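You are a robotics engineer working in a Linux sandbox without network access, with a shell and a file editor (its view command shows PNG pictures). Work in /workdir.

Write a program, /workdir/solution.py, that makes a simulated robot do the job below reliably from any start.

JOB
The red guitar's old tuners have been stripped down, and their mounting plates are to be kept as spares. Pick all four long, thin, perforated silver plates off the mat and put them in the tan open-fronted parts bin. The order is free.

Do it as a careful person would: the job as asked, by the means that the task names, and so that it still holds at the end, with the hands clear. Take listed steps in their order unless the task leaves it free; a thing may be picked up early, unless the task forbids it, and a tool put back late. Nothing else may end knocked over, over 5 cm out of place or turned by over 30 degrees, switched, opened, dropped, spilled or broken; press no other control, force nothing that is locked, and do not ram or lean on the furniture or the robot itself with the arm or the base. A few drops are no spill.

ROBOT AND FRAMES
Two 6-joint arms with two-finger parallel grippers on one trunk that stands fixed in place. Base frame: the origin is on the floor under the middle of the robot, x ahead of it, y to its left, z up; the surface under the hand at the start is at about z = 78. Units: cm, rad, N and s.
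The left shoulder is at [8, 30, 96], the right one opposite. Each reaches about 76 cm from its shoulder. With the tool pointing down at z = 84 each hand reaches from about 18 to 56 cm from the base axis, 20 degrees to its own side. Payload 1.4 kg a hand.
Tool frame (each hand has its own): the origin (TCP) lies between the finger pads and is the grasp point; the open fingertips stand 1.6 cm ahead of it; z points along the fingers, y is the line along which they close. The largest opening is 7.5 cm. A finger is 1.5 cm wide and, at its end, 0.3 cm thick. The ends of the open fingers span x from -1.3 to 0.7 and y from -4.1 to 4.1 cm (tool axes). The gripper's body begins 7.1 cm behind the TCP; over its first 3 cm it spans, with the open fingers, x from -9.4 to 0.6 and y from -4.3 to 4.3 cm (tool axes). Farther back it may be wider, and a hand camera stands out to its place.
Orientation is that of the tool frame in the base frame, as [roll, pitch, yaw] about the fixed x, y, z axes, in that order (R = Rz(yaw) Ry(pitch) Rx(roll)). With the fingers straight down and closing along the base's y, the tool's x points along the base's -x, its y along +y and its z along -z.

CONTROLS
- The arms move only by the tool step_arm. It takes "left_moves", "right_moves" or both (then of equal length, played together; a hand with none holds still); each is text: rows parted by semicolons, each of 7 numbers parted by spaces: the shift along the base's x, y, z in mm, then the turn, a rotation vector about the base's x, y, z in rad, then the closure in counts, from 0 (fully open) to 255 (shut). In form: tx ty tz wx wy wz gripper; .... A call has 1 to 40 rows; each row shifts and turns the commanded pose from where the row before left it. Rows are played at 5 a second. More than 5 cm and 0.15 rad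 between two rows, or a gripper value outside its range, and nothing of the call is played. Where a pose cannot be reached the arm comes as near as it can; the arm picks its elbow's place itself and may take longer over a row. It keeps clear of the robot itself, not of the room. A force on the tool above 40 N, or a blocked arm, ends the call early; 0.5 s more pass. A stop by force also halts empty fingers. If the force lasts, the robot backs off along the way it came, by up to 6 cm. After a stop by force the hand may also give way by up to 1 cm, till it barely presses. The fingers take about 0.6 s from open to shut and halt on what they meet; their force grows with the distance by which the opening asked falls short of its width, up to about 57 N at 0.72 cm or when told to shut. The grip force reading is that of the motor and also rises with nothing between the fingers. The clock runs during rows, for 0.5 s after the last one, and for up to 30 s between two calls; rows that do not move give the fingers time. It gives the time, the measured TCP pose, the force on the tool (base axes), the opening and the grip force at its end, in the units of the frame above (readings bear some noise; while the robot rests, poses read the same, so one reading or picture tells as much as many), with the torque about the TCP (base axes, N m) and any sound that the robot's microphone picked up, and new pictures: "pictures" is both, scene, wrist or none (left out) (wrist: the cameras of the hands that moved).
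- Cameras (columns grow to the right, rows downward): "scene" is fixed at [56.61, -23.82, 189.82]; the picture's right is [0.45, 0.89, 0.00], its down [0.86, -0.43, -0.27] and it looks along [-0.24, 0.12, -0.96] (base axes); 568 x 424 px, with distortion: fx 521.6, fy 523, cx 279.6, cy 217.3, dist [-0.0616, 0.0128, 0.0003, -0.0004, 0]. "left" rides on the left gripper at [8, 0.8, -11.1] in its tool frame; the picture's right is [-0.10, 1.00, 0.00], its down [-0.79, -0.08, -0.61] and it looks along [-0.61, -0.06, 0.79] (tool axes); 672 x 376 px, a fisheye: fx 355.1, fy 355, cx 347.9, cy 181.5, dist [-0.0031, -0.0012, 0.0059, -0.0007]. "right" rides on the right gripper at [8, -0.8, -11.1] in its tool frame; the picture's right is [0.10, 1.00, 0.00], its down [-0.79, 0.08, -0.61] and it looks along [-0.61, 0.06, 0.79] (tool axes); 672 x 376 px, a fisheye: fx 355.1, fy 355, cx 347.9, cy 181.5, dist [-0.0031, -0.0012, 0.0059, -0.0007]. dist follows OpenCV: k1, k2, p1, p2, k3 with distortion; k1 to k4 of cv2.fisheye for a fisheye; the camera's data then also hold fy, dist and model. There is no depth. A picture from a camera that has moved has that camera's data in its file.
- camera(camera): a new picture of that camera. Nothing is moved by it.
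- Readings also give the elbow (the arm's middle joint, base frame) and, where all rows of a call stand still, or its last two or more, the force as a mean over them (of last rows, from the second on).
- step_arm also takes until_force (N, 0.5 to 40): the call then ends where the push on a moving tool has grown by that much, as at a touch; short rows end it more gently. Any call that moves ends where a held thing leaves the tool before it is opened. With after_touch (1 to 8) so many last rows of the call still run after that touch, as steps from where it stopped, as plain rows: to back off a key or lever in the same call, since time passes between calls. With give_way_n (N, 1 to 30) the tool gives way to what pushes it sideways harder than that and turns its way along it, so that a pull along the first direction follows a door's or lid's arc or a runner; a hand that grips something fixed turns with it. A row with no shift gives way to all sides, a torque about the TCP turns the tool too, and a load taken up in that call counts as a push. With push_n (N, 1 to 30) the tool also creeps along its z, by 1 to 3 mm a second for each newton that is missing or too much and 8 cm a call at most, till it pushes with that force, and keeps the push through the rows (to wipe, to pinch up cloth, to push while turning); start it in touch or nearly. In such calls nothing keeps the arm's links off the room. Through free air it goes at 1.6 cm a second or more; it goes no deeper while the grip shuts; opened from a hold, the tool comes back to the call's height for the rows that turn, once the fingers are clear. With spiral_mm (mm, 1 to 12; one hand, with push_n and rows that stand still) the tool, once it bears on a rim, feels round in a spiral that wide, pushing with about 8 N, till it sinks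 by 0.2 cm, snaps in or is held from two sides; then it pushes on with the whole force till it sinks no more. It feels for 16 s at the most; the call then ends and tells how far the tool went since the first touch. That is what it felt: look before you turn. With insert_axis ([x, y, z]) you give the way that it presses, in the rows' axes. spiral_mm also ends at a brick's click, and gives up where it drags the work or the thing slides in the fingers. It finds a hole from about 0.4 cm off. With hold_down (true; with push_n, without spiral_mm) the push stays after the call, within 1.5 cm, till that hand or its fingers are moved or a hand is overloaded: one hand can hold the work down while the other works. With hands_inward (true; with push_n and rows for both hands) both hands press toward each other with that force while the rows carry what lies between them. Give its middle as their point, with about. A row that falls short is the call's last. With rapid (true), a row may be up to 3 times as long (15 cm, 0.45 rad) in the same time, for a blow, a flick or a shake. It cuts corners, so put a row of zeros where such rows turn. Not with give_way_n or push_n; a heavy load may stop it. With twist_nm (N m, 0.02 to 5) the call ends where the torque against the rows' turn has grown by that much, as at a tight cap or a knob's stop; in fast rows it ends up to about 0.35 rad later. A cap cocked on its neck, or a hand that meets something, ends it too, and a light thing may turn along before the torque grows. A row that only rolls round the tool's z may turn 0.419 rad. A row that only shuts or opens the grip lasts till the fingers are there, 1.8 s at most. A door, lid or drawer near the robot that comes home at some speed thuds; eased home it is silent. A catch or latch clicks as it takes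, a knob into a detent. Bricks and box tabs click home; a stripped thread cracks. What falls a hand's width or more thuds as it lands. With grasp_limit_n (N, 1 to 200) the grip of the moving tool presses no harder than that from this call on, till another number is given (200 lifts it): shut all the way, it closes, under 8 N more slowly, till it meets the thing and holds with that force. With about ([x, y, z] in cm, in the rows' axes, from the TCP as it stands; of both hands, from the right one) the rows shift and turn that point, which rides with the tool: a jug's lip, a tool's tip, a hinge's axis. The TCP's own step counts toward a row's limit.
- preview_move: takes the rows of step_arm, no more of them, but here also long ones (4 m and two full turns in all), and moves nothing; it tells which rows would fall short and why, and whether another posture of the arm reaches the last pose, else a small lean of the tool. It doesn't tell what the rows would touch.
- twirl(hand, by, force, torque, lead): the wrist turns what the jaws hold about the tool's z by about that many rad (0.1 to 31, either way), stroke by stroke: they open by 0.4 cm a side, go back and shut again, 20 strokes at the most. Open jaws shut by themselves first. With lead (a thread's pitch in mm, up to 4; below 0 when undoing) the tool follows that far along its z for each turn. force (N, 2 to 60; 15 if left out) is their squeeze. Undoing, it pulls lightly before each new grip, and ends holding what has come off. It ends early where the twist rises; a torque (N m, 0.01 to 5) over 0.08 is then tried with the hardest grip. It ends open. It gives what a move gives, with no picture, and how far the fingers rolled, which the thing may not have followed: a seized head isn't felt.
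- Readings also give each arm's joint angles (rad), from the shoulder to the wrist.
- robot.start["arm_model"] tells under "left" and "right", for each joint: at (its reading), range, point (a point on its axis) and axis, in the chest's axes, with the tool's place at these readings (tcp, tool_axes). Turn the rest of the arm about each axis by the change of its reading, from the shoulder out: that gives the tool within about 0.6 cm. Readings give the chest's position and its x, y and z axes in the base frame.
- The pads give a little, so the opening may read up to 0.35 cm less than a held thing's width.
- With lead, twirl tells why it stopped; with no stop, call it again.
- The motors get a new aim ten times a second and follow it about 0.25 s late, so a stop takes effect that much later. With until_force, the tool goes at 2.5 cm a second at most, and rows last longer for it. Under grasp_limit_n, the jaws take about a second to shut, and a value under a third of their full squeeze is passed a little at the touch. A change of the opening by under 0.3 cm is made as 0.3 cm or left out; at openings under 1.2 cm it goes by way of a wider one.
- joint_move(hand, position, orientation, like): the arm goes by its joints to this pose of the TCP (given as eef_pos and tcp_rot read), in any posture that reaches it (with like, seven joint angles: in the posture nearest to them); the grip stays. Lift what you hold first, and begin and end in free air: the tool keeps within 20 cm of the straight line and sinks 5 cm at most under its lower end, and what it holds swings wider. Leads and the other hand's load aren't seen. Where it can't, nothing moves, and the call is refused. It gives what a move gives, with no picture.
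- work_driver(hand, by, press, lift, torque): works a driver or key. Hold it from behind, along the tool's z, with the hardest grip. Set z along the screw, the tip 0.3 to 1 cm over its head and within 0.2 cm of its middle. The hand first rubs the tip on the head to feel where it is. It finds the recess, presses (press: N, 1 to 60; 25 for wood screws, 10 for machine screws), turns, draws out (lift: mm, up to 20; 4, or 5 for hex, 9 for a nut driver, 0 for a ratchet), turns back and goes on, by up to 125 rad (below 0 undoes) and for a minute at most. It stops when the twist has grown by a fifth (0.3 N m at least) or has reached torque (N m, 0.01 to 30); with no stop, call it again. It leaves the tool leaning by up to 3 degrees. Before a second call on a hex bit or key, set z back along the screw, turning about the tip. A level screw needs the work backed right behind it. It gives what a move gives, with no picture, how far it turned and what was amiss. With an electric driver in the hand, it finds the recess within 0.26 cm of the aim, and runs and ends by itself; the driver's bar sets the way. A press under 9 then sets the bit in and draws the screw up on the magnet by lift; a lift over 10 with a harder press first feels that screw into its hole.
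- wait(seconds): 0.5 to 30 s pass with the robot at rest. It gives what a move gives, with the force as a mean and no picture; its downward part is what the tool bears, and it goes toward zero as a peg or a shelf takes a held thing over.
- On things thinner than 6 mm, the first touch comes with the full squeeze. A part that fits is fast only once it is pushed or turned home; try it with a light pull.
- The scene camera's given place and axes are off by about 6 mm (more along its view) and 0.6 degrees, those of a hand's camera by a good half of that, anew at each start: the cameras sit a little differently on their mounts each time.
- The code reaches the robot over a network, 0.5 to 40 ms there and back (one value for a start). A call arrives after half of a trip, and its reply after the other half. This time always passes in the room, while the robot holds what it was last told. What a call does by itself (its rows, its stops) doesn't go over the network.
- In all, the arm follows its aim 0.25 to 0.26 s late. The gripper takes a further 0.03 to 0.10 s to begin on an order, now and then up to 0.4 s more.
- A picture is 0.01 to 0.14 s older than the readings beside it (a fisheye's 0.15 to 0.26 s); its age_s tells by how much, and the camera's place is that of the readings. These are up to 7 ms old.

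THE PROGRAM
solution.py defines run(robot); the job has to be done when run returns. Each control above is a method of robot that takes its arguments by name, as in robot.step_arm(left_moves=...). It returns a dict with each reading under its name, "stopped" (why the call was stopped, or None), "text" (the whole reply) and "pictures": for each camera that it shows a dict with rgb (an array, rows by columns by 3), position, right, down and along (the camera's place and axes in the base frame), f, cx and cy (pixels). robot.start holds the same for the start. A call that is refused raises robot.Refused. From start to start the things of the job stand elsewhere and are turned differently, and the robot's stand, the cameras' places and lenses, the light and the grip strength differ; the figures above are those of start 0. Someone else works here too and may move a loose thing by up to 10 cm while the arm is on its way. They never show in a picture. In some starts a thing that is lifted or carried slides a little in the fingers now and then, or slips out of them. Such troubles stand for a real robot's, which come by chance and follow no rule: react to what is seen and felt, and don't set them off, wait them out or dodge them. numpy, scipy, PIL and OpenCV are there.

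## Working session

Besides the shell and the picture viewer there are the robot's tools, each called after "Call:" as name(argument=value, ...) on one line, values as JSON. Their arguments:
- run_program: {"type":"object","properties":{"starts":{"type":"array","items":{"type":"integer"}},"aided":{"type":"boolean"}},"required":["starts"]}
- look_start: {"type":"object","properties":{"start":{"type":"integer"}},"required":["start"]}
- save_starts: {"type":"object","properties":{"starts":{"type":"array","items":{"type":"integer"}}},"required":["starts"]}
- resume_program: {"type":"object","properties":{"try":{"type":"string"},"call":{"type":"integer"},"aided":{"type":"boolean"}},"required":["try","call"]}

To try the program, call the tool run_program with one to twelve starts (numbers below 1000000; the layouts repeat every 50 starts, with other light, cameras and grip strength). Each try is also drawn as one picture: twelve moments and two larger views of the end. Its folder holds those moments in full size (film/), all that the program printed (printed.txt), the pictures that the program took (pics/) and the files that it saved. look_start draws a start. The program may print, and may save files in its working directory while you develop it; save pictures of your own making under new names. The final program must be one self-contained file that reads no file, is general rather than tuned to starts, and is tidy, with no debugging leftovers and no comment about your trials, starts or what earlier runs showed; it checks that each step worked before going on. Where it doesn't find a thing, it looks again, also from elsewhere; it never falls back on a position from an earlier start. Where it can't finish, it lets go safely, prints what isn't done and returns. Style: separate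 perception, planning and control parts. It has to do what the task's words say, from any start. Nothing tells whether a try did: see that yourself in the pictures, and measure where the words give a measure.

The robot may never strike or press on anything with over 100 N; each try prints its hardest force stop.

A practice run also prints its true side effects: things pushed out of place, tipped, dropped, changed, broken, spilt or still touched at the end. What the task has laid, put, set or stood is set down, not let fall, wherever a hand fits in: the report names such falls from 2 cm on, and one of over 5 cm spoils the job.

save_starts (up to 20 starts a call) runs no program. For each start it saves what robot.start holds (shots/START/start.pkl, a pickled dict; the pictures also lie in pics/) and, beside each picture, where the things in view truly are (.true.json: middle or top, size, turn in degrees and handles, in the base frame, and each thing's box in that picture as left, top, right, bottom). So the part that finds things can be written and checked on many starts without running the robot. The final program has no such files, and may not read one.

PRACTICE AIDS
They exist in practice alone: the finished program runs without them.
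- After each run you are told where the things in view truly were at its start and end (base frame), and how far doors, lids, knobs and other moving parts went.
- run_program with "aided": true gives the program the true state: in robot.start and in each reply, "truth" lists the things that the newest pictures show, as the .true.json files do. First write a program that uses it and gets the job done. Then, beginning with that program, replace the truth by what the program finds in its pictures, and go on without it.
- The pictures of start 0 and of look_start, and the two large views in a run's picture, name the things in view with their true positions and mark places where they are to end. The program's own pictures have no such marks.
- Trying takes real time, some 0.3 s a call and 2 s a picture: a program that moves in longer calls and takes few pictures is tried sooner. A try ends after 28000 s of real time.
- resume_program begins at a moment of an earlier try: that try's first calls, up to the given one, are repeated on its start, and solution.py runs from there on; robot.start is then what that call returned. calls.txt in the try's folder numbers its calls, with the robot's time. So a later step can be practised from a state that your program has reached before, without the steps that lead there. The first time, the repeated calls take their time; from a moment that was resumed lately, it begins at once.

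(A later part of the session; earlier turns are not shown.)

```bash
cd /workdir; cat dev/p2.py
```

```text
# =============================================================================
# Perception
# =============================================================================

MAP_LOW, MAP_CELL, MAP_SHAPE = np.array([8.0, -66.0]), 0.2, (400, 640)
TAN_LEVEL = 0.2                 # the bin is tanner than this, the mat far less so
PLATE_DOUBT = np.array([0.3, 0.3, 0.015])       # x, y and yaw, as the scene camera gives them
BIN_DOUBT = np.array([0.15, 0.15, 0.008])


def sample(image, pixels):
    """The image's values at these (column, row) places."""
    flat = np.asarray(pixels, np.float32).reshape(-1, 2)
    padded = np.pad(flat, ((0, 1024 - len(flat) % 1024), (0, 0))).reshape(-1, 1024, 2)
    values = cv2.remap(image, padded, None, cv2.INTER_LINEAR, borderMode=cv2.BORDER_REPLICATE)
    return values.ravel()[:len(flat)].reshape(np.shape(pixels)[:-1])


def blur(image, sigma):
    return cv2.GaussianBlur(image.astype(np.float32), (0, 0), sigma)


def disc(radius):
    return cv2.getStructuringElement(cv2.MORPH_ELLIPSE, (2 * int(radius) + 1,) * 2)


def contours_of(mask):
    return cv2.findContours(mask, cv2.RETR_EXTERNAL, cv2.CHAIN_APPROX_SIMPLE)[0]


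def filled(mask, gap):
    """The mask with its narrow gaps closed and its holes filled."""
    mask = cv2.morphologyEx(mask.astype(np.uint8), cv2.MORPH_CLOSE, disc(gap))
    return cv2.drawContours(mask, contours_of(mask), -1, 1, cv2.FILLED)


class View:
    """One picture: its colour channels, its lens and its camera's pose."""

    def __init__(self, picture):
        self.lens = picture
        axes = np.array([picture["right"], picture["down"], picture["along"]]).T
        self.camera = make_pose(Rotation.from_matrix(axes).as_matrix(), picture["position"])
        red, green, blue = np.moveaxis(blur(picture["rgb"], 0.6) + 8.0, -1, 0)
        self.grey = (red + green + blue) / 3
        self.warmth = red - 0.6 * blue
        self.green = np.log(green / np.sqrt(red * blue))
        self.tan = blur((red - blue) / (red + blue + 10), 0.6)
        self.open = np.pad(np.ones(np.subtract(red.shape, 8), np.float32), 4)

    def project(self, points, camera=None):
        x, y, z = np.moveaxis(
            apply(np.linalg.inv(self.camera if camera is None else camera), points), -1, 0)
        k = self.lens["dist"]
        if self.lens["model"] == "fisheye":
            radius = np.hypot(x, y) + 1e-9
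            angle = np.arctan2(radius, z)
            scale = angle * np.polyval([*k[::-1], 1], np.minimum(angle, 1.4) ** 2) / radius
            u, v = x * scale, y * scale
        else:
            x, y = x / z, y / z
            square = x * x + y * y
            scale = np.polyval([k[4], k[1], k[0], 1], np.minimum(square, 1.0))
            u = x * scale + 2 * k[2] * x * y + k[3] * (square + 2 * x * x)
            v = y * scale + 2 * k[3] * x * y + k[2] * (square + 2 * y * y)
        return np.stack([self.lens["f"] * u + self.lens["cx"],
                         self.lens["fy"] * v + self.lens["cy"]], -1)

    def normals(self, points, tangents, camera=None):
        """Unit vectors in the picture, across edges that run through the points this way."""
        along = self.project(points + 0.01 * tangents, camera) - self.project(points, camera)
        return along[:, ::-1] * (-1, 1) / np.linalg.norm(along, axis=1, keepdims=True)

    def block(self, points, margin):
        """Marks the part of the picture that these points span as hidden."""
        hull = cv2.convexHull(self.project(points).astype(np.int32))
        cv2.fillConvexPoly(self.open, hull, 0.0)
        cv2.polylines(self.open, [hull], True, 0.0, 2 * margin)

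    def from_above(self, image, z):
        """The image laid out as a map of the plane at this height."""
        return sample(image, self.project(map_points(z)))


def map_points(z):
    cells = np.moveaxis(np.indices(MAP_SHAPE), 0, -1)
    return np.dstack([MAP_LOW + MAP_CELL * cells, np.full(MAP_SHAPE, z)])


def cell_of(points):
    """The column and row of a map at which each point lies."""
    return ((points[..., :2] - MAP_LOW) / MAP_CELL)[..., ::-1]


def on_map(image, points):
    return sample(image, cell_of(points))


# ---- Outlines, and fitting them to a picture --------------------------------

def spread_along(segments, spacing):
    """Evenly spread points on the segments, and the direction of the segment at each."""
    points, tangents = [], []
    for start, end in np.array(segments, float):
        length = np.linalg.norm(end - start)
        count = max(1, round(length / spacing))
        points += [start + (end - start) * (k + 0.5) / count for k in range(count)]
        tangents += [(end - start) / length] * count
    return np.array(points), np.array(tangents)


def _plate_edges():
    angles = -np.arange(6) * np.pi / 3
    loops = [np.vstack([PLATE_HALF_OUTLINE, -PLATE_HALF_OUTLINE])]
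    loops += [np.c_[x + 0.28 * np.cos(angles), 0.28 * np.sin(angles)] for x in PLATE_HOLES]
    loops = [np.pad(loop, ((0, 0), (0, 1))) for loop in loops]
    return spread_along([pair for loop in loops for pair in zip(loop, np.roll(loop, -1, 0))], 0.35)


def _bin_edges():
    """The bin's edges, but for the foot of its front, where a label breaks the colour."""
    lip = BIN_FOOT + (BIN_TOP - BIN_FOOT) * BIN_LIP / BIN_TOP[2]
    segments = [(corner * (end, 1, 1), corner * (end, -1, 1))
                for corner, end in [(BIN_FOOT, -1), (BIN_TOP, -1), (lip, 1)]]
    for side in (1, -1):
        wall = np.array([BIN_FOOT, BIN_TOP, BIN_TOP * (-1, 1, 1), BIN_FOOT * (-1, 1, 1)])
        segments += zip(wall * (1, side, 1), np.roll(wall, -1, 0) * (1, side, 1))
    return spread_along(segments, 0.9)


PLATE_EDGES, BIN_EDGES = _plate_edges(), _bin_edges()


def meets_bin(bin_pose, eye, points):
    """Whether the line of sight from the eye through each point meets the bin."""
    to_bin = np.linalg.inv(bin_pose)
    eye = apply(to_bin, eye[None])[0]
    rays = apply(to_bin, points) - eye
    flare = (BIN_TOP - BIN_FOOT) / BIN_TOP[2]
    normals = np.array([(1, 0, -flare[0]), (-1, 0, -flare[0]), (0, 1, -flare[1]),
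                        (0, -1, -flare[1]), (0, 0, 1), (0, 0, -1)])
    limits = np.array([BIN_FOOT[0], BIN_FOOT[0], BIN_FOOT[1], BIN_FOOT[1], BIN_TOP[2], 0])
    rates = rays @ normals.T + 1e-9
    crossings = (limits - normals @ eye) / rates
    enter = np.where(rates < 0, crossings, 0).max(-1)
    leave = np.where(rates > 0, crossings, 1e3).min(-1)

    def is_open(crossing):
        x, y, z = np.moveaxis(eye + crossing[..., None] * rays, -1, 0)
        return (z > BIN_LIP) & (np.abs(y) < BIN_TOP[1] - 0.8) & (x > 1.0 - BIN_TOP[0])

    return (leave > enter) & ~(is_open(enter) & is_open(leave))


@dataclass
class Outline:
    """A plate or the bin as it is expected in a picture, and how well it was then found there."""
    pose: np.ndarray
    doubt: np.ndarray
    is_bin: bool = False
    found: np.ndarray = None    # its pose after the fit
    in_view: int = 0            # how many of its edge points the picture could show
    support: float = 0.0        # the share of those that lie on an edge

    def moved(self, step):
        return shift(step[0], step[1]) @ self.pose @ turn("z", step[2])

    def edges(self, view, camera, pose, bin_pose):
        """The edge points in sight (in the thing's frame), their pixels and outward normals."""
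        points, tangents = BIN_EDGES if self.is_bin else PLATE_EDGES
        placed, tangents, eye = apply(pose, points), tangents @ pose[:3, :3].T, camera[:3, 3]
        aside = np.cross(placed - eye, tangents)
        aside *= 0.3 / np.linalg.norm(aside, axis=1, keepdims=True)
        sight = (placed - eye) / np.linalg.norm(placed - eye, axis=1, keepdims=True)
        if self.is_bin:
            inner, outer = (meets_bin(pose, eye, placed + way * aside) for way in (-1, 1))
            shown, tangents = inner != outer, np.where(outer[:, None], -tangents, tangents)
        else:
            shown = ~meets_bin(bin_pose, eye, placed + aside) & ~meets_bin(bin_pose, eye, placed)
            shown &= sight[:, 2] < -0.35        # at a grazing angle a plate mirrors the room
        pixels, normals = view.project(placed, camera), view.normals(placed, tangents, camera)
        shown &= (sample(view.open, pixels) > 0.9) & (np.abs((sight * tangents).sum(1)) < 0.93)
        return points[shown], pixels[shown], normals[shown]

    def contrast(self, view, inner, outer):
        """How much the step between two pixels looks like this thing's edge; 1 is plain."""
        if self.is_bin:
            return (np.minimum(sample(view.tan, inner), 0.4) - sample(view.tan, outer)) / 0.12
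        inside, outside = sample(view.grey, inner), sample(view.grey, outer)
        return (inside - outside) / (0.08 * np.minimum(inside, outside) + 5.0)

    def nearest_edges(self, view, pixels, normals, reach):
        """How far along its normal each point's edge lies, and that edge's contrast."""
        steps = np.arange(-reach, reach + 0.1, 0.5)
        line = pixels[:, None] + steps[:, None] * normals[:, None]
        image = view.warmth if self.is_bin else view.grey
        slope = sample(image, line - normals[:, None]) - sample(image, line + normals[:, None])
        before, here, after = slope[:, :-2], slope[:, 1:-1], slope[:, 2:]
        peaks = np.where((here >= before) & (here > after), np.maximum(here, 0), 0)
        contrast = self.contrast(view, line - 1.5 * normals[:, None], line + 1.5 * normals[:, None])
        contrast = (contrast * (sample(view.open, line) > 0.9))[:, 1:-1] * (peaks > 0)
        appeal = np.sqrt(peaks) * np.clip(contrast, 0, 1.5) / (1 + (steps[1:-1] / reach) ** 2)
        best = np.arange(len(pixels)), np.argmax(appeal, 1)
        curve = np.minimum(before[best] - 2 * here[best] + after[best], -1e-9)
        offsets = steps[1:-1][best[1]] + np.clip(0.25 * (before - after)[best] / curve, -0.5, 0.5)
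        return offsets, contrast[best]


class Overlay:
    """Lays outlines over a picture, moving them and the camera as far as their doubt allows.

    camera_at(change) is the camera's pose after a change that has the given covariance. The
    unknowns are scaled so that each has a standard deviation of 1.
    """

    def __init__(self, view, outlines, bin_pose, camera_at=None, covariance=np.zeros((0, 0))):
        self.view, self.outlines, self.bin_pose = view, outlines, bin_pose
        self.camera_at = camera_at or (lambda change: view.camera)
        self.root = np.linalg.cholesky(covariance)
        self.split = len(covariance)
        self.state = np.zeros(self.split + 3 * len(outlines))

    def unpack(self, state):
        steps = state[self.split:].reshape(-1, 3)
        return (self.camera_at(self.root @ state[:self.split]),
                [thing.moved(thing.doubt * step) for thing, step in zip(self.outlines, steps)])

    def linearise(self):
        """For each outline: its pixels, their normals, and how the unknowns move them along."""
        camera, poses = self.unpack(self.state)
        probes = [self.unpack(state) for state in self.state + 0.01 * np.eye(len(self.state))]
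        parts = []
        for index, (thing, pose) in enumerate(zip(self.outlines, poses)):
            points, pixels, normals = thing.edges(self.view, camera, pose, self.bin_pose)
            moved = self.view.project(apply(np.array([p[1][index] for p in probes]), points),
                                      np.array([p[0] for p in probes]))
            parts.append((thing, pixels, normals, (moved - pixels) / 0.01))
        return [part for part in parts if len(part[1])]

    def search(self, pitch):
        """Tries a grid, `pitch` pixels fine, of the changes that move the outlines most."""
        parts = self.linearise()
        if not parts:
            return
        across = np.hstack([(flow * normals).sum(-1) for _, _, normals, flow in parts])
        ways, sizes, _ = np.linalg.svd(across / np.sqrt(across.shape[1]), full_matrices=False)
        counts = np.minimum(3.2 * sizes[:4] / pitch, (22, 14, 5, 2)[:len(sizes)]).astype(int)
        states = grid(*(np.linspace(-3, 3, 2 * n + 1) if n else [0] for n in counts)).T
        states = states[np.linalg.norm(states, axis=1) < 3.8] @ ways[:, :len(counts)].T
        scores = -0.7 * (states ** 2).sum(1)
        for thing, pixels, normals, flow in parts:
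            pixels, reach = pixels[::3], 1.3 * pitch * normals[::3]
            moved = pixels + np.tensordot(states, flow[:, ::3], 1)
            contrast = np.clip(thing.contrast(self.view, moved - reach, moved + reach), -0.5, 1.5)
            scores += np.where(sample(self.view.open, moved) > 0.9, contrast, 0.3).sum(1)
        self.state = states[np.argmax(scores)]

    def refine(self, reaches):
        """Pulls the outlines onto edges ever nearer to them, and rates each one's support."""
        swell = np.zeros(2)             # bright things show a little larger than they are
        for reach in reaches:
            information = np.eye(len(self.state) + 2)
            pull = -np.r_[self.state, swell]
            for thing in self.outlines:
                thing.in_view, thing.support = 0, 0.0
            for thing, pixels, normals, flow in self.linearise():
                offsets, contrast = thing.nearest_edges(self.view, pixels, normals, reach)
                swelling = 0.4 * np.eye(2)[int(thing.is_bin)]
                misses = offsets - swelling @ swell
                slopes = np.vstack([(flow * normals).sum(-1), np.outer(swelling, misses * 0 + 1)])
                weights = np.clip(contrast - 0.4, 0, 1) / (1 + (3 * misses / reach) ** 2)
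                weights *= 0.4 if thing.is_bin else 1.0
                information += (slopes * weights) @ slopes.T
                pull += slopes @ (weights * misses)
                thing.in_view = len(pixels)
                thing.support = np.mean((contrast > 0.7) & (np.abs(misses) < 1.5))
            step = np.linalg.solve(information, pull)
            self.state, swell = self.state + step[:-2], swell + step[-2:]
        self.camera, poses = self.unpack(self.state)
        for thing, pose in zip(self.outlines, poses):
            thing.found = pose
        self.change = self.root @ self.state[:self.split]
        spread = np.linalg.inv(information)[:self.split, :self.split]
        self.covariance = self.root @ spread @ self.root.T

    def in_view(self):
        return sum(thing.in_view for thing in self.outlines)

    def convincing(self):
        """Whether enough of the outlines lies on edges, without an unlikely change."""
        supported = sum(thing.in_view * thing.support for thing in self.outlines)
        return supported >= max(15, 0.55 * self.in_view()) and np.linalg.norm(self.state) < 7.0


def fit_outline(view, outline, bin_pose):
    """The outline, fitted to a picture whose camera is taken as given."""
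    overlay = Overlay(view, [outline], bin_pose)
    overlay.search(1.5)
    overlay.refine((4, 3, 3, 2, 2))
    return outline


# ---- The bin, the plates and the free mat, from above -----------------------

def tan_patches(view):
    """Poses that the bin may have, two for each tan patch of about its size."""
    tan = view.from_above(view.tan - np.median(view.tan), MAT_Z + BIN_LIP) > TAN_LEVEL
    tan = cv2.morphologyEx(filled(tan, 3), cv2.MORPH_OPEN, disc(8))
    for contour in contours_of(tan):
        if 220 < cv2.contourArea(contour) * MAP_CELL ** 2 < 800:
            centre, size, angle = cv2.minAreaRect(contour[..., ::-1].copy())
            yaw = np.radians(angle) + (np.pi / 2 if size[1] > size[0] else 0)
            for front in (yaw, yaw + np.pi):
                yield flat_pose(*(MAP_LOW + MAP_CELL * np.array(centre)), MAT_Z, front)


def find_bin(view, hint=None):
    """The bin's pose, or None. A hint is a rough pose, with the front the right way round."""
    outlines = [Outline(guess, np.array([0.7, 0.7, 0.06]), True) for guess in tan_patches(view)
                if hint is None or guess[:, 0] @ hint[:, 0] > 0]
    if hint is not None:
        outlines.append(Outline(hint, np.array([1.5, 1.5, 0.06]), True))
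    best, best_score = None, 0.55
    for outline in outlines:
        fit_outline(view, outline, outline.pose)
        score = outline.support + 0.3 * busier_at_back(view, outline.found)
        if score > best_score and outline.in_view > 30:
            best, best_score = outline.found, score
    return best


def busier_at_back(view, bin_pose):
    """From -1 to 1: how much more detail the floor shows at the back, where the parts lie."""
    detail = np.abs(view.grey - blur(view.grey, 2.0))
    back, front = (
        sample(detail, view.project(apply(bin_pose, grid(x, np.arange(-5, 5, 0.3), [1.5]).T))).mean()
        for x in (np.arange(-9, -3, 0.3), np.arange(3, 9, 0.3)))
    return (back - front) / (back + front)


def strip_mean(image, yaw, along, across, length, width):
    """For each cell of a map, the mean over a strip that lies beside it, turned by yaw."""
    reach = int(np.hypot(abs(along) + length / 2, abs(across) + width / 2) / MAP_CELL) + 1
    x, y = (np.indices((2 * reach + 1,) * 2) - reach) * MAP_CELL
    u, v = x * np.cos(yaw) + y * np.sin(yaw) - along, y * np.cos(yaw) - x * np.sin(yaw) - across
    kernel = (np.clip((length / 2 - np.abs(u)) / MAP_CELL + 0.5, 0, 1)
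              * np.clip((width / 2 - np.abs(v)) / MAP_CELL + 0.5, 0, 1))
    return cv2.filter2D(image, -1, kernel / kernel.sum())


def bright_bars(view, bin_pose, count):
    """The poses of the best bars of a plate's size that are paler than both of their flanks."""
    paleness = view.from_above(np.log(view.grey) - view.green, PLATE_Z)
    hidden = meets_bin(bin_pose, view.camera[:3, 3], map_points(PLATE_Z))
    hidden |= view.from_above(view.open, PLATE_Z) < 0.9
    paleness[hidden] = 0.0
    shown = 1 - cv2.dilate(hidden.astype(np.float32), disc(2))
    yaws, scores = np.arange(36) * np.pi / 36, []
    for yaw in yaws:
        left_flank, left, right, right_flank = (
            strip_mean(paleness, yaw, 0, across, 1.6, 0.45) for across in (1.45, 0.45, -0.45, -1.45))
        ridge = np.minimum(left, right) - np.maximum(left_flank, right_flank)
        ridge = np.clip(np.tanh(np.clip(ridge, -1, 1) / 0.3), -0.3, None) * shown
        ends = (strip_mean(ridge, yaw, along, 0, 2.0, 0.2) for along in (-7.6, 7.6))
        scores.append(strip_mean(ridge, yaw, 0, 0, 11.0, 0.2)
                      - 0.35 * sum(np.maximum(end, 0) for end in ends))
    score, best_yaw = np.max(scores, 0), yaws[np.argmax(scores, 0)]
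    peaks = np.argwhere((score == cv2.dilate(score, disc(6))) & (score > 0.1))
    peaks = peaks[np.argsort(-score[tuple(peaks.T)])[:count]]
    return [flat_pose(*(MAP_LOW + MAP_CELL * cell), PLATE_Z, best_yaw[tuple(cell)])
            for cell in peaks]


def pattern_match(view, pose, bin_pose):
    """How well a plate's holes and notches show at this pose, as a correlation."""
    u, v = grid(np.arange(-5.4, 5.5, 0.1), np.arange(-0.8, 0.81, 0.1))
    points = apply(pose, np.c_[u, v, 0 * u])
    pixels = view.project(points)
    shown = (sample(view.open, pixels) > 0.9) & ~meets_bin(bin_pose, view.camera[:3, 3], points)
    gaps = [(x, 0.0) for x in PLATE_HOLES] + [(s * x, s * 0.85) for x in PLATE_NOTCHES
                                              for s in (1, -1)]
    expected = -sum(np.exp(-((u - x) ** 2 + (v - y) ** 2) / 0.12) for x, y in gaps)
    details = []
    for image in (expected, np.log(sample(view.grey, pixels))):
        image = image.reshape(-1, 17).astype(np.float32)
        details.append((image - cv2.blur(image, (1, 19))).ravel() * shown)
    return details[0] @ details[1] / (np.linalg.norm(details[0]) * np.linalg.norm(details[1]) + 1e-6)


def find_plates(view, bin_pose):
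    """The poses of the plates that lie on the mat."""
    rated = []
    for guess in bright_bars(view, bin_pose, 12):
        outline = fit_outline(view, Outline(guess, np.array([0.35, 0.35, 0.04])), bin_pose)
        match = pattern_match(view, outline.found, bin_pose)
        if match > 0.5 and match + outline.support > 1.4:
            rated.append((match + outline.support, outline.found))
    plates = []
    for _, pose in sorted(rated, key=lambda entry: -entry[0]):
        if not any(plates_overlap(pose, other) for other in plates):
            plates.append(pose)
    return plates


def plates_overlap(first, second):
    x, y = np.abs(np.linalg.inv(first) @ second)[:2, 3]
    return x < 2 * PLATE_HALF[0] - 2.0 and y < PLATE_HALF[1] and abs(first[:, 0] @ second[:, 0]) > 0.98


def map_clutter(view, bin_pose, plates):
    """Two maps: the distance from anything that isn't bare mat, and from bulky things."""
    points = map_points(MAT_Z)
    known = meets_bin(bin_pose, view.camera[:3, 3], points)
    for plate in plates:
        known |= (np.abs(apply(np.linalg.inv(plate), points)) < PLATE_HALF + 1.0).all(-1)
    known = cv2.dilate(known.astype(np.uint8), disc(4)) > 0
    light, green, tan = (view.from_above(image, MAT_Z)
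                         for image in (np.log(view.grey), view.green, view.tan))
    from_bin = np.linalg.norm(points - bin_pose[:3, 3], axis=-1)
    around = (from_bin < 25) & (points[..., 0] > bin_pose[0, 3] - 10) & ~known
    for image in (light, green, tan):
        image -= np.median(image[around])
        image[known] = 0.0
    detail = np.abs(blur(light, 1.0) - blur(light, 5.0)) > 0.13
    bare = (blur(green, 4.0) > -0.04) & (light < 0.65) & (np.abs(tan) < 0.22) & ~detail
    bare &= view.from_above(view.open, MAT_Z) > 0.9
    _, labels = cv2.connectedComponents(cv2.erode(bare.astype(np.uint8), disc(5)))
    mat = labels == 1 + np.argmax(np.bincount(labels[around], minlength=2)[1:])
    hull = cv2.convexHull(cv2.findNonZero(mat.astype(np.uint8)))
    table = cv2.fillConvexPoly(np.zeros(MAP_SHAPE, np.uint8), hull, 1)
    bulky = np.zeros(MAP_SHAPE, np.uint8)
    for contour in contours_of(filled(~bare & (table > 0), 6)):
        hull = cv2.convexHull(contour)
        area, hull_area = (cv2.contourArea(shape) * MAP_CELL ** 2 for shape in (contour, hull))
        is_glare = any(cv2.pointPolygonTest(hull, cell_of(plate[:3, 3]), False) > 0 for plate in plates)
        if area > max(15, 0.2 * hull_area) and hull_area < 450 and not is_glare:
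            cv2.fillConvexPoly(bulky, hull, 1)
    bare &= (bulky == 0) & (cv2.dilate(table, disc(5)) > 0)
    return [MAP_CELL * cv2.distanceTransform(mask.astype(np.uint8), cv2.DIST_L2, 5)
            for mask in (bare, bulky == 0)]


@dataclass
class Bench:
    """What is known of the bench. Places are those that the scene camera gives."""
    bin: np.ndarray
    plates: list
    bare_room: np.ndarray       # a map of the distance from anything that isn't bare mat
    bulky_room: np.ndarray      # a map of the distance from bulky things
    view: View
    layings: dict = field(default_factory=dict)     # kept for the planner


def survey(view, bin_hint):
    """The bench as a scene picture shows it, or None if it doesn't show the bin."""
    bin_pose = find_bin(view, bin_hint)
    if bin_pose is None:
        return None
    plates = find_plates(view, bin_pose)
    return Bench(bin_pose, plates, *map_clutter(view, bin_pose, plates), view)


def bin_has_moved(bench, view):
    """Whether a later scene picture, in which an arm may hide things, has the bin elsewhere."""
    before, now = (seen.from_above(seen.tan - np.median(seen.tan), MAT_Z + BIN_LIP)
                   for seen in (bench.view, view))
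    near = np.linalg.norm(map_points(MAT_Z) - bench.bin[:3, 3], axis=-1) < 28
    fresh = (now > TAN_LEVEL + 0.08) & (cv2.dilate(filled(before > TAN_LEVEL, 3), disc(2)) == 0)
    return (fresh & near).sum() * MAP_CELL ** 2 > 4.0


# ---- Where a hand truly is --------------------------------------------------

FINGER_EDGES = spread_along([
    ((0.68, 0.24, 1.5), (0.7, 0.71, -1.22)), ((0.7, 0.71, -1.22), (0.7, 2.18, -4.7)),
    ((0.68, 0.0, 1.5), (0.68, 0.24, 1.5)), ((0.95, 0.0, 0.5), (0.95, 0.0, -5.0)),
    ((-1.15, 0.0, 1.0), (-3.42, 0.0, -3.0))], 0.45)


class HandCamera:
    """A hand's camera, which finds its true place on the hand from where it sees the fingers.

    `tool` is always the tool's pose as read, since the picture's own pose is reckoned from that.
    """

    SHIFTS = grid(*[np.arange(-1.0, 1.01, 0.08)] * 2, np.arange(-2.0, 2.01, 0.2)).T

    def __init__(self):
        self.scores = -0.25 * ((self.SHIFTS / (0.3, 0.3, 0.6)) ** 2).sum(1)

    def learn(self, picture, tool, opening):
        """Scores each shift of the camera by how plainly the fingers' edges then show."""
        view = View(picture)
        light, shifts = np.log(view.grey), self.SHIFTS @ view.camera[:3, :3].T
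        points, tangents = FINGER_EDGES[0] + (0, opening / 2, 0), FINGER_EDGES[1]
        for finger in (tool, tool @ np.diag([1, -1, 1, 1])):
            normals = 1.2 * view.normals(apply(finger, points), tangents @ finger[:3, :3].T)
            pixels = view.project(apply(finger, points) - shifts[:, None])
            step = np.abs(sample(light, pixels + normals) - sample(light, pixels - normals))
            self.scores += np.sqrt(np.minimum(step, 0.3)).sum(1)

    def view(self, picture, tool, opening, load):
        """The picture from the camera's true place, less the hand and its load."""
        view = View(picture)
        weights = np.exp(self.scores - self.scores.max())
        view.camera = view.camera @ shift(*weights @ self.SHIFTS / weights.sum())
        for side in (1, -1):
            view.block(apply(tool, finger_points(opening, side)), 8)
        view.block(apply(tool, box_skin((-9.4, -4.3, -8.0), (0.8, 4.3, -6.0))), 10)
        if load is not None:
            view.block(apply(tool @ load, PLATE_POINTS), 12)
        return view


def locate_hand(view, arm, joints, bench):
    """Fits the bin and the plates to a hand's picture, with the arm's error left free."""
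    mount = np.linalg.inv(arm.forward(joints)) @ view.camera
    outlines = [Outline(bench.bin, BIN_DOUBT, True)]
    outlines += [Outline(plate, PLATE_DOUBT) for plate in bench.plates]
    overlay = Overlay(view, outlines, bench.bin,
                      lambda change: arm.true_pose(joints, arm.error + change) @ mount,
                      arm.covariance)
    overlay.search(4.0)
    overlay.refine((10, 8, 6, 5, 4, 3, 3, 2))
    return overlay
```

Call:
run_program(starts=[56,16], aided=true)

```text
start 56: the program ran to its end; ended at 243 s after 102 calls; force stops 0; side effects: none; picture: runs/011_start56/film.png
truly, at the start (base frame, cm): tuner plate middle [49.7, -20.4, 78.2], turned -44.0 degrees; parts bin middle [52.5, 1.6, 84.2], turned 3.0 degrees; tuner plate middle [33.2, -17.9, 78.2], turned 55.0 degrees; tuner plate middle [49.3, 25.2, 78.2], turned 147.0 degrees; tuner plate middle [31.5, 10.1, 78.2], turned -69.0 degrees; stock tuner middle [50.7, 9.5, 79.5], turned -104.0 degrees; stock tuner key middle [54.2, 8.4, 79.6], turned to 0.0 degrees (shut 0.0, open 360.0); steel parts dish middle [66.0, 27.0, 80.1], turned -90.0 degrees; stock tuner middle [56.1, 9.7, 79.5], turned -95.0 degrees; stock tuner middle [51.0, 5.3, 79.5], turned -122.0 degrees; stock tuner key middle [54.2, 4.8, 79.6], turned to 0.0 degrees (shut 0.0, open 360.0); stock tuner middle [56.4, 5.5, 79.5], turned -113.0 degrees; red guitar low E-string tuning key middle [69.3, -46.4, 85.0], turned to 0.0 degrees (shut 0.0, open 360.0); polishing cloth middle [64.0, 53.0, 78.7], its own corners [[55.2, 58.3, 78.3], [57.1, 44.8, 78.6], [72.9, 46.7, 78.7], [70.8, 61.5, 78.4]], 95% lying open; red guitar A-string tuning key middle [71.5, -43.3, 84.5], turned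 to 0.0 degrees (shut 0.0, open 360.0); red guitar D-string tuning key middle [73.7, -40.2, 83.9], turned to 0.0 degrees (shut 0.0, open 360.0)
truly, at the end (base frame, cm): tuner plate middle [53.6, -2.8, 79.2], turned 91.0 degrees; parts bin middle [52.5, 1.6, 84.2], turned 3.0 degrees; tuner plate middle [54.2, -2.4, 78.8], turned 92.0 degrees; tuner plate middle [55.0, -3.5, 79.1], turned 92.0 degrees; tuner plate middle [53.0, -2.6, 78.6], turned -90.0 degrees; red guitar's saddle middle [34.7, -99.8, 88.3], turned -128.0 degrees; red cutaway guitar middle [54.2, -74.4, 83.3], turned -128.0 degrees
truly, parts that move: stock tuner key turns from 0 (shut) to 360 (open) degrees: 0 at the start, 0 to 0.1 on the way, 0.1 at the end; stock tuner key turns from 0 (shut) to 360 (open) degrees: 0 at the start, 0 to 0.1 on the way, 0.1 at the end; red guitar low E-string tuning key turns from 0 (shut) to 360 (open) degrees: 0 at the start, 0 to 0 on the way, 0 at the end; red guitar A-string tuning key turns from 0 (shut) to 360 (open) degrees: 0 at the start, 0 to 0 on the way, 0 at the end; red guitar D-string tuning key turns from 0 (shut) to 360 (open) degrees: 0 at the start, 0 to 0 on the way, 0 at the end; low E tuner turns from -1 (shut) to 1 (open) degrees: -0 at the start, -0 to -0 on the way, -0 at the end; low E string post turns from 0 (shut) to 360 (open) degrees: -0 at the start, -0 to -0 on the way, -0 at the end; A tuner turns from -1 (shut) to 1 (open) degrees: -0 at the start, -0 to -0 on the way, -0 at the end
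All four plates were laid in the bin, and none is left on the mat.

start 16: the program ran to its end; ended at 226 s after 100 calls; force stops 0; side effects: none; picture: runs/011_start16/film.png
truly, at the start (base frame, cm): tuner plate middle [65.5, -15.7, 78.2], turned 26.0 degrees; parts bin middle [41.5, -4.6, 84.2], turned 87.0 degrees; tuner plate middle [48.0, -20.6, 78.2], turned 17.0 degrees; tuner plate middle [62.2, 9.9, 78.2], turned 176.0 degrees; tuner plate middle [38.7, 16.9, 78.2], turned -88.0 degrees; stock tuner key middle [37.8, -8.1, 79.6], turned to 0.0 degrees (shut 0.0, open 360.0); stock tuner key middle [34.3, -7.8, 79.6], turned to 0.0 degrees (shut 0.0, open 360.0); stock tuner middle [37.7, -5.8, 79.5], turned -37.0 degrees; stock tuner middle [33.5, -5.7, 79.5], turned -19.0 degrees; stock tuner key middle [38.4, -2.6, 79.6], turned to 0.0 degrees (shut 0.0, open 360.0); stock tuner key middle [34.9, -2.2, 79.6], turned to 0.0 degrees (shut 0.0, open 360.0); stock tuner middle [37.9, -0.3, 79.5], turned -28.0 degrees; stock tuner middle [33.7, -0.2, 79.5], turned -10.0 degrees; steel parts dish middle [71.0, 27.0, 80.1], turned -90.0 degrees; red guitar low E-string tuning key middle [74.3, -46.4, 85.0], turned to 0.0 degrees (shut 0.0, open 360.0); polishing cloth middle [69.0, 53.0, 78.7], its own corners [[60.2, 58.3, 78.3], [62.1, 44.8, 78.6], [77.9, 46.7, 78.7], [75.8, 61.5, 78.4]], 95% lying open
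truly, at the end (base frame, cm): tuner plate middle [46.6, -4.9, 79.0], turned 4.0 degrees; parts bin middle [41.5, -4.6, 84.2], turned 87.0 degrees; tuner plate middle [46.0, -3.8, 78.6], turned -4.0 degrees; tuner plate middle [45.9, -3.8, 79.3], turned 173.0 degrees; tuner plate middle [45.2, -6.7, 78.6], turned -4.0 degrees; red cutaway guitar middle [59.2, -74.4, 83.3], turned -128.0 degrees; red guitar's saddle middle [39.7, -99.8, 88.3], turned -128.0 degrees
truly, parts that move: stock tuner key turns from 0 (shut) to 360 (open) degrees: 0 at the start, 0 to 0 on the way, 0 at the end; stock tuner key turns from 0 (shut) to 360 (open) degrees: 0 at the start, 0 to 0 on the way, 0 at the end; stock tuner key turns from 0 (shut) to 360 (open) degrees: 0 at the start, 0 to 0 on the way, 0 at the end; stock tuner key turns from 0 (shut) to 360 (open) degrees: 0 at the start, 0 to 0 on the way, 0 at the end; red guitar low E-string tuning key turns from 0 (shut) to 360 (open) degrees: 0 at the start, 0 to 0 on the way, 0 at the end; red guitar A-string tuning key turns from 0 (shut) to 360 (open) degrees: 0 at the start, 0 to 0 on the way, 0 at the end; red guitar D-string tuning key turns from 0 (shut) to 360 (open) degrees: 0 at the start, 0 to 0 on the way, 0 at the end; stock tuner post turns from 0 (shut) to 360 (open) degrees: 0 at the start, 0 to 0 on the way, 0 at the end
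All four plates were laid in the bin, and none is left on the mat.
```

```bash
cd /workdir; cat runs/011_start56/log.txt; echo; cat runs/011_start16/log.txt; sed -n 120,200p dev/p3.py
```

```text
 10.3 #5 survey [52.86  2.03] -87 [(49.7, 26.1, 146), (31.4, 10.7, 110), (33.0, -17.9, 55), (49.8, -20.5, 136)] laid 0
 20.0 #7 look0 l h17.7 OK d [0.2  0.63 0.07] 2.7 surp 2.2 mount [ 0.28  0.44 -1.2 ] B76:0.88 71:1.00 98:1.00 64:0.98
 26.6 #9 survey [52.87  1.98] -87 [(49.7, 26.1, 146), (31.4, 10.7, 110), (33.0, -17.9, 55), (49.8, -20.5, 136)] laid 0
 36.6 #11 look1 r h17.5 OK d [-1.26  1.82  0.09] 5.2 surp 3.2 mount [-0.2   0.12 -0.6 ] B27:0.93 98:0.51 98:1.00 98:1.00 98:1.00
 43.3 #13 survey [52.86  2.01] -87 [(49.7, 26.1, 146), (31.4, 10.7, 110), (33.0, -17.9, 55), (49.8, -20.5, 136)] laid 0
 43.3 #13 TOUCH right  plate [31.41 10.72] cost 1.4 at [0.68 0.  ] pitch 25 roll 0 room 7.2 slack 0.33
 61.3 #15 look2 r h14.6 OK d [ 0.4   0.06 -0.19] 0.5 surp 1.4 mount [-0.12  0.12 -0.6 ] B12:1.00 66:0.98 26:1.00
 64.6 #17 look3 r h5.5 OK d [ 0.15  0.09 -0.32] 0.3 surp 1.9 mount [-0.12  0.12 -0.4 ] B16:0.88 67:0.99 71:0.99
 67.1 #19 look4 r h0.9 OK d [ 0.21  0.08 -0.06] 0.5 surp 1.9 mount [-0.12  0.2  -0.6 ] B15:0.93 98:0.99
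 68.1 #20 settled [0.07 0.08 0.12] 0.1
 70.0 #22 pressed h-0.18 over 0.96 slid [0.   0.01] F [-1.0, 0.9, 3.5]
 71.3 #23 opening 0.0 1.71
 74.4 #24 LAY cost 1.7 room 1.6 at [4.29 0.46 1.02]
 77.6 #26 look5 r h14.4 OK d [-0.06 -0.13  0.38] 0.8 surp 2.7 mount [-0.12  0.2  -0.6 ] B44:0.84
 83.9 #30 pressed h0.21 over 1.26 slid [-0.13 -0.15] F [-2.3, -2.0, 2.7]
 85.3 #31 opening 2.8 2.81
 95.9 #35 survey [52.86  2.01] -87 [(49.7, 26.1, 146), (33.0, -17.9, 55), (49.8, -20.5, 136)] laid 1
 95.9 #35 TOUCH right  plate [ 33.01 -17.89] cost 1.4 at [-1.12  0.  ] pitch 25 roll 0 room 7.5 slack 0.26
110.3 #37 look6 r h14.5 OK d [-0.2   0.11  0.07] 0.9 surp 1.8 mount [-0.12  0.12 -0.4 ] B37:0.92 39:1.00 98:1.00
113.6 #39 look7 r h5.4 OK d [-0.02 -0.08  0.1 ] 0.3 surp 1.4 mount [-0.12  0.12 -0.4 ] B29:0.83 89:1.00 98:1.00
116.1 #41 look8 r h1.0 OK d [ 0.03 -0.06  0.03] 0.3 surp 1.4 mount [-0.12  0.12 -0.4 ] B23:0.70 98:0.98 36:0.97
118.0 #43 settled [ 0.02 -0.05 -0.04] 0.1
119.9 #45 pressed h-0.26 over 0.64 slid [-0.08  0.05] F [-4.2, -1.0, 8.1]
121.3 #46 opening 0.0 1.71
124.4 #47 LAY cost 1.2 room 1.7 at [4.27 1.42 0.99]
127.6 #49 rebase [ 0.    0.    2.   -1.09  0.    0.  ]
127.6 #49 look9 r h15.2 OK d [ 0.08 -0.18  0.11] 0.8 surp 1.3 mount [-0.12  0.12 -0.4 ] B45:0.87
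132.8 #52 pressed h0.70 over 1.62 slid [0.05 0.04] F [-5.5, -3.1, 5.8]
134.2 #53 opening 2.8 2.81
138.4 #55 rebase [ 0.   -0.14 -0.87  0.81  0.    0.26]
144.7 #57 survey [52.86  2.01] -87 [(49.7, 26.1, 146), (49.8, -20.5, 136)] laid 2
144.7 #57 TOUCH right  plate [ 49.82 -20.49] cost 1.4 at [ 0.68 -0.  ] pitch 25 roll 0 room 3.1 slack 0.38
144.7 #57 rebase [0.   0.   0.   0.   0.72 0.  ]
158.9 #59 rebase [ 0.08  0.42 -2.73  2.63  0.72  0.  ]
158.9 #59 look10 r h14.2 OK d [-0.13  0.37  0.07] 1.0 surp 2.4 mount [-0.12  0.12 -0.4 ] B23:0.74 32:0.91
162.1 #61 look11 r h5.8 OK d [ 0.13 -0.01 -0.17] 0.2 surp 1.4 mount [-0.12  0.12 -0.4 ] B18:0.56 67:0.94
164.7 #63 look12 r h0.9 OK d [ 0.1  -0.05 -0.02] 0.4 surp 1.0 mount [-0.12  0.12 -0.4 ] B13:0.46 96:0.97
166.5 #65 settled [-0.11  0.02  0.19] 0.2
168.3 #67 pressed h-0.19 over 0.95 slid [-0.27  0.02] F [-1.1, -0.7, 3.2]
169.7 #68 opening 0.0 1.71
172.8 #69 LAY cost 1.7 room 1.6 at [4.29 0.6  1.05]
178.6 #71 rebase [ 0.    0.82 -0.74  0.14  0.   -0.19]
178.6 #71 look13 r h15.2 OK d [ 0.   -0.28 -0.01] 0.9 surp 1.3 mount [-0.12  0.12 -0.4 ] B44:0.86
184.7 #75 pressed h0.64 over 1.80 slid [0.16 0.13] F [2.7, 0.8, 4.3]
186.0 #76 opening 2.8 2.81
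196.6 #80 survey [52.86  2.01] -87 [(49.7, 26.1, 146)] laid 3
196.6 #80 TOUCH left  plate [49.66 26.09] cost 2.0 at [ 2.48 -0.  ] pitch 25 roll 0 room 4.2 slack 0.48
207.6 #82 look14 l h14.5 OK d [0.26 0.28 0.06] 0.8 surp 2.1 mount [ 0.28  0.44 -1.2 ] B79:0.84 12:0.67
210.9 #84 look15 l h5.6 OK d [ 0.11 -0.03 -0.1 ] 0.3 surp 1.0 mount [ 0.28  0.44 -1.2 ] B53:0.72 57:0.75
213.3 #86 look16 l h1.1 OK d [ 0.07 -0.13 -0.16] 0.7 surp 1.9 mount [ 0.28  0.44 -1.2 ] B32:0.75 82:0.95
215.0 #88 settled [-0.14 -0.    0.02] 0.3
216.9 #90 pressed h-0.16 over 0.94 slid [ 0.05 -0.04] F [0.3, 1.1, 2.6]
218.3 #91 opening 0.0 1.71
221.4 #92 LAY cost 1.7 room 1.3 at [4.26 1.87 1.09]
224.8 #94 look17 l h14.8 OK d [-0.02  0.68 -0.01] 1.4 surp 2.6 mount [ 0.28  0.44 -1.2 ] B34:0.97
230.3 #97 pressed h1.27 over 1.75 slid [ 0.24 -0.13] F [4.8, -3.9, 6.1]
231.7 #98 opening 2.8 2.81
242.9 #102 survey [52.86  2.01] -87 [] laid 4
242.9 #102 PRINT All four plates were laid in the bin, and none is left on the mat.
242.9 #102 cpu 44

 10.3 #5 survey [42.43 -4.64] -3 [(63.4, 9.7, 176), (48.9, -20.7, 17), (66.5, -15.9, 25), (39.9, 16.9, 91)] laid 0
 20.4 #7 look0 l h17.1 OK d [ 0.8   0.21 -0.25] 1.0 surp 3.3 mount [ 0.28  0.12 -0.4 ] B68:0.94 39:0.87 98:1.00 46:0.59 98:0.98
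 27.3 #9 survey [42.43 -4.64] -3 [(63.4, 9.7, 176), (48.9, -20.7, 17), (66.5, -15.9, 25), (39.9, 16.9, 91)] laid 0
 37.2 #11 look1 r h17.0 OK d [ 1.2  -0.86 -0.49] 2.6 surp 2.1 mount [ 0.36  0.2  -0.4 ] B67:0.87 18:0.83 98:1.00 53:0.89 92:0.91
 43.9 #13 survey [42.43 -4.64] -3 [(63.4, 9.7, 176), (48.9, -20.7, 17), (66.5, -15.9, 25), (39.9, 16.9, 91)] laid 0
 43.9 #13 TOUCH left  plate [39.89 16.86] cost 1.1 at [ 0.69 -0.  ] pitch 16 roll 0 room 5.9 slack 0.44
 56.0 #15 look2 l h14.4 OK d [ 0.46 -0.23  0.04] 1.0 surp 1.9 mount [ 0.28  0.12 -0.4 ] B47:0.89 98:0.99 65:0.91 39:0.97
 59.3 #17 look3 l h5.7 OK d [0.25 0.07 0.12] 0.4 surp 2.1 mount [ 0.12  0.04 -0.  ] B26:1.00 92:1.00 75:1.00
 61.7 #19 look4 l h1.1 OK d [0.03 0.05 0.05] 0.3 surp 1.4 mount [ 0.12  0.04 -0.  ] B20:0.95 53:1.00 92:0.93
 61.7 #19 settled [ 0.01 -0.08 -0.14] 0.5
 63.8 #21 pressed h-0.03 over 1.03 slid [-0.12  0.01] F [0.5, -0.3, 5.3]
 65.1 #22 opening 0.0 1.71
 68.2 #23 LAY cost 1.3 room 1.4 at [ 4.31 -1.12  0.87]
 72.3 #25 look5 l h14.8 OK d [-0.08  0.38  0.13] 0.8 surp 1.8 mount [ 0.12  0.04 -0.  ] B39:0.90 98:1.00 21:0.52
 77.8 #28 pressed h0.65 over 1.34 slid [-0.1  -0.05] F [0.0, -0.1, 3.3]
 79.1 #29 opening 2.8 2.81
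 83.6 #31 rebase [ 0.   -0.86  0.72  0.    0.    0.  ]
 90.3 #33 survey [42.43 -4.63] -3 [(48.9, -20.7, 17), (63.4, 9.7, 176), (66.5, -15.9, 25)] laid 1
 90.3 #33 TOUCH right  plate [ 48.9  -20.67] cost 1.4 at [ 0.69 -0.01] pitch 16 roll 4 room 2.5 slack 0.46
100.5 #35 look6 r h14.7 OK d [0.19 0.14 0.16] 0.6 surp 2.4 mount [ 0.36  0.2  -0.4 ] B43:0.77 37:1.00 80:0.39 90:1.00
103.7 #37 look7 r h5.6 OK d [ 0.17  0.1  -0.04] 0.3 surp 1.1 mount [ 0.36  0.2  -0.4 ] B29:0.90 70:0.97 84:0.99
106.2 #39 look8 r h0.8 OK d [ 0.14  0.16 -0.11] 0.4 surp 1.7 mount [ 0.36  0.2  -0.4 ] B17:1.00 91:0.95 16:1.00
107.2 #40 settled [ 0.01 -0.06 -0.01] 0.5
109.7 #43 pressed h-0.27 over 1.18 slid [0.06 0.01] F [-1.1, -0.1, 4.8]
111.0 #44 opening 0.0 1.71
114.2 #45 LAY cost 0.9 room 1.7 at [4.31 0.87 0.87]
116.8 #47 look9 r h15.0 OK d [-0.22 -0.27  0.23] 0.7 surp 2.3 mount [ 0.36  0.2  -0.4 ] B39:0.92 98:1.00 48:0.96
121.7 #50 pressed h0.37 over 1.11 slid [0.02 0.05] F [2.6, 2.4, 3.9]
123.5 #51 opening 2.8 2.81
127.4 #53 rebase [ 0.02  0.47 -0.78  0.95  0.    0.  ]
133.7 #55 survey [42.44 -4.63] -3 [(63.4, 9.7, 176), (66.5, -15.9, 25)] laid 2
133.7 #55 TOUCH right  plate [ 66.51 -15.92] cost 3.0 at [2.37 0.  ] pitch 40 roll 0 room 5.4 slack 0.19
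143.9 #57 look10 r h15.0 OK d [-0.03 -0.07 -0.02] 0.3 surp 0.6 mount [ 0.36  0.2  -0.4 ] B10:0.90 98:0.99
147.3 #59 look11 r h4.8 OK d [ 0.04  0.01 -0.16] 0.1 surp 1.1 mount [ 0.36  0.2  -0.2 ] 68:1.00
149.8 #61 look12 r h1.0 OK d [ 0.12  0.02 -0.02] 0.5 surp 1.3 mount [ 0.36  0.2  -0.2 ] 66:1.00
151.5 #63 settled [ 0.03 -0.1  -0.1 ] 0.3
154.1 #66 pressed h-0.35 over 1.35 slid [-0.19  0.09] F [-4.1, -0.7, 3.1]
155.4 #67 opening 0.0 1.71
158.5 #68 LAY cost 1.9 room 1.0 at [ 4.43 -0.32  1.04]
161.4 #70 rebase [ 0.   -0.38  0.   -0.88  0.    0.  ]
161.4 #70 look13 r h14.5 OK d [-0.56 -0.18  0.14] 0.8 surp 2.7 mount [ 0.36  0.2  -0.2 ] B35:0.94
167.8 #74 pressed h0.67 over 1.21 slid [0.21 0.12] F [0.4, -0.3, 3.6]
169.1 #75 opening 2.8 2.81
180.2 #79 survey [42.44 -4.63] -3 [(63.4, 9.7, 176)] laid 3
180.2 #79 TOUCH left  plate [63.39  9.75] cost 3.0 at [ 2.37 -0.  ] pitch 40 roll 0 room 4.6 slack 0.20
180.2 #79 rebase [ 0.    0.    0.9  -0.84  0.    0.  ]
190.5 #81 rebase [ 0.    0.97 -1.84  0.38  0.    0.06]
190.5 #81 look14 l h14.8 BAD d [-0.25 -0.22 -0.07] 0.5 surp 1.2 mount [ 0.12  0.04 -0.  ] B2:1.00
193.7 #83 look15 l h5.2 OK d [-0.15 -0.36 -0.31] 0.7 surp 2.0 mount [ 0.2   0.12 -0.2 ] B7:0.86 65:0.97
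196.2 #85 look16 l h1.1 OK d [ 0.11 -0.03 -0.09] 0.6 surp 1.7 mount [ 0.2   0.12 -0.2 ] 63:0.98
196.2 #85 settled [ 0.04 -0.07 -0.15] 0.4
198.9 #88 pressed h-0.22 over 1.62 slid [ 0.19 -0.03] F [0.3, -0.7, 3.6]
200.2 #89 opening 0.0 1.71
203.4 #90 LAY cost 1.7 room 1.1 at [4.39 0.53 1.04]
203.4 #90 rebase [ 0.05 -0.85  0.49  0.    0.    0.  ]
206.5 #92 rebase [ 0.   -0.42  1.52 -0.32  0.    0.  ]
206.5 #92 look17 l h14.8 OK d [-0.42  0.29  0.03] 0.6 surp 2.4 mount [ 0.2   0.12 -0.2 ] B34:0.97
211.9 #95 pressed h0.98 over 1.23 slid [0.04 0.13] F [-3.0, 2.6, 4.1]
213.7 #96 opening 2.8 2.81
225.6 #100 survey [42.44 -4.63] -3 [] laid 4
225.6 #100 PRINT All four plates were laid in the bin, and none is left on the mat.
225.6 #100 cpu 28
        hessian[range(count), :, range(count)] += d_local @ d_local.transpose(0, 2, 1)
        hessian = hessian.reshape(6 * count, -1)
        slope = (d_local @ local[0][..., None] + d_marks @ (coupling @ marks[0])[..., None]).ravel()
        for _ in range(9):
            step = np.linalg.solve(hessian + damping * np.eye(len(slope)), -slope).reshape(-1, 6)
            step /= max(1.0, np.abs(step).max() / 0.12)     # no leaps through walls
            gain = cost - cost_of(path + step)
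            damping = max(5.0, damping * (0.4 if gain > 0 else 5.0))
            if gain > 0:
                path, cost = path + step, cost - gain
                break
        if gain < 0.002 * cost:
            break
    return path, cost


def bend_climb(arm, start, points, crowding, start_misses):
    """A smooth joint path from near `start` until all points are at travel height, and its cost.

    crowding(poses) gives the residuals that keep the path clear of things, and
    start_misses(poses) those that its first pose is held by.
    """
    rise = np.linspace(0, max(TRAVEL_Z - lowest_z(start, points), 0.5), WAYPOINTS)
    path = np.clip(arm.joints_for(shift(z=rise) @ start), arm.low + 0.15, arm.high - 0.15)

    def terms(paths, caution):
        poses = arm.true_pose(paths)
        marks = apply(poses, HAND_MARKS)
        trunk = np.clip(3.0 - box_distances(marks, TRUNK_SOLID), 0, None)
        tight = np.clip(0.2 - arm.slacks(paths), 0, None)
        first = start_misses(poses[:, 0])
        ends = np.zeros(paths.shape[:2] + first.shape[-1:])
        ends[:, 0] = first
        ends[:, -1, 0] = 3 * np.clip(TRAVEL_Z - lowest_z(poses[:, -1], points), 0, None)
        local = [caution * crowding(poses), trunk, 40 * tight ** 2, ends]
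        return np.concatenate(local, -1), marks.reshape(*paths.shape[:2], -1)

    path, _ = smoothest_path(path, lambda paths: terms(paths, 0.0), 5)
    return smoothest_path(path, lambda paths: terms(paths, 1.0), 40)


def plan_climb(arm, bench, start, points):
    """A joint path from this very pose up to travel height, or None."""
    if lowest_z(start, points) >= TRAVEL_Z - 0.5:
        return arm.joints_for(start[None])
    held_at = apply(start, HAND_MARKS[:3])
    path, _ = bend_climb(
        arm, start, points, lambda poses: room_lacks(bench, poses, points, 2.5, BIN_FROM_OUTSIDE),
        lambda poses: 10 * (apply(poses, HAND_MARKS[:3]) - held_at).reshape(len(poses), -1))
    room = room_around(bench, arm.true_pose(densify(path)), points)
    clear = room.min() >= min(LEAST_ROOM, room[0]) - 0.2 and arm.slacks(path[1:]).min() > 0.02
    return path if clear else None


def plan_crossing(arm, first, last, points):
    """A joint path between two postures at travel height that doesn't sag on the way."""
    share = np.linspace(0, 1, 17)[:, None]
    floor = min(TRAVEL_Z, lowest_z(arm.true_pose(np.array([first, last])), points).min()) - 0.3
    for arch in np.arange(0, 0.7, 0.03):
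        path = first + share * (last - first) - arch * np.sin(np.pi * share) * np.eye(6)[1]
        if lowest_z(arm.true_pose(path), points).min() >= floor:
            break
    return path


# ---- Laying a plate in the bin ----------------------------------------------

@dataclass
class Laying:
    """Tool poses in the bin's frame, from resting the plate on the floor up to travel height."""
    way: np.ndarray
    cost: float


def plan_laying(arm, bench, load, lane=0.0):
    """How to lay the plate held at `load` (tool frame) in the free front of the bin, or None."""
    hand, plate = hand_points(RELEASE_OPENING), apply(load, PLATE_POINTS)
    points = np.vstack([hand, plate])
    plate_room = np.minimum(np.linspace(0.7, 4.0, WAYPOINTS), 1.6)[:, None]
    to_bin = np.linalg.inv(bench.bin)
```

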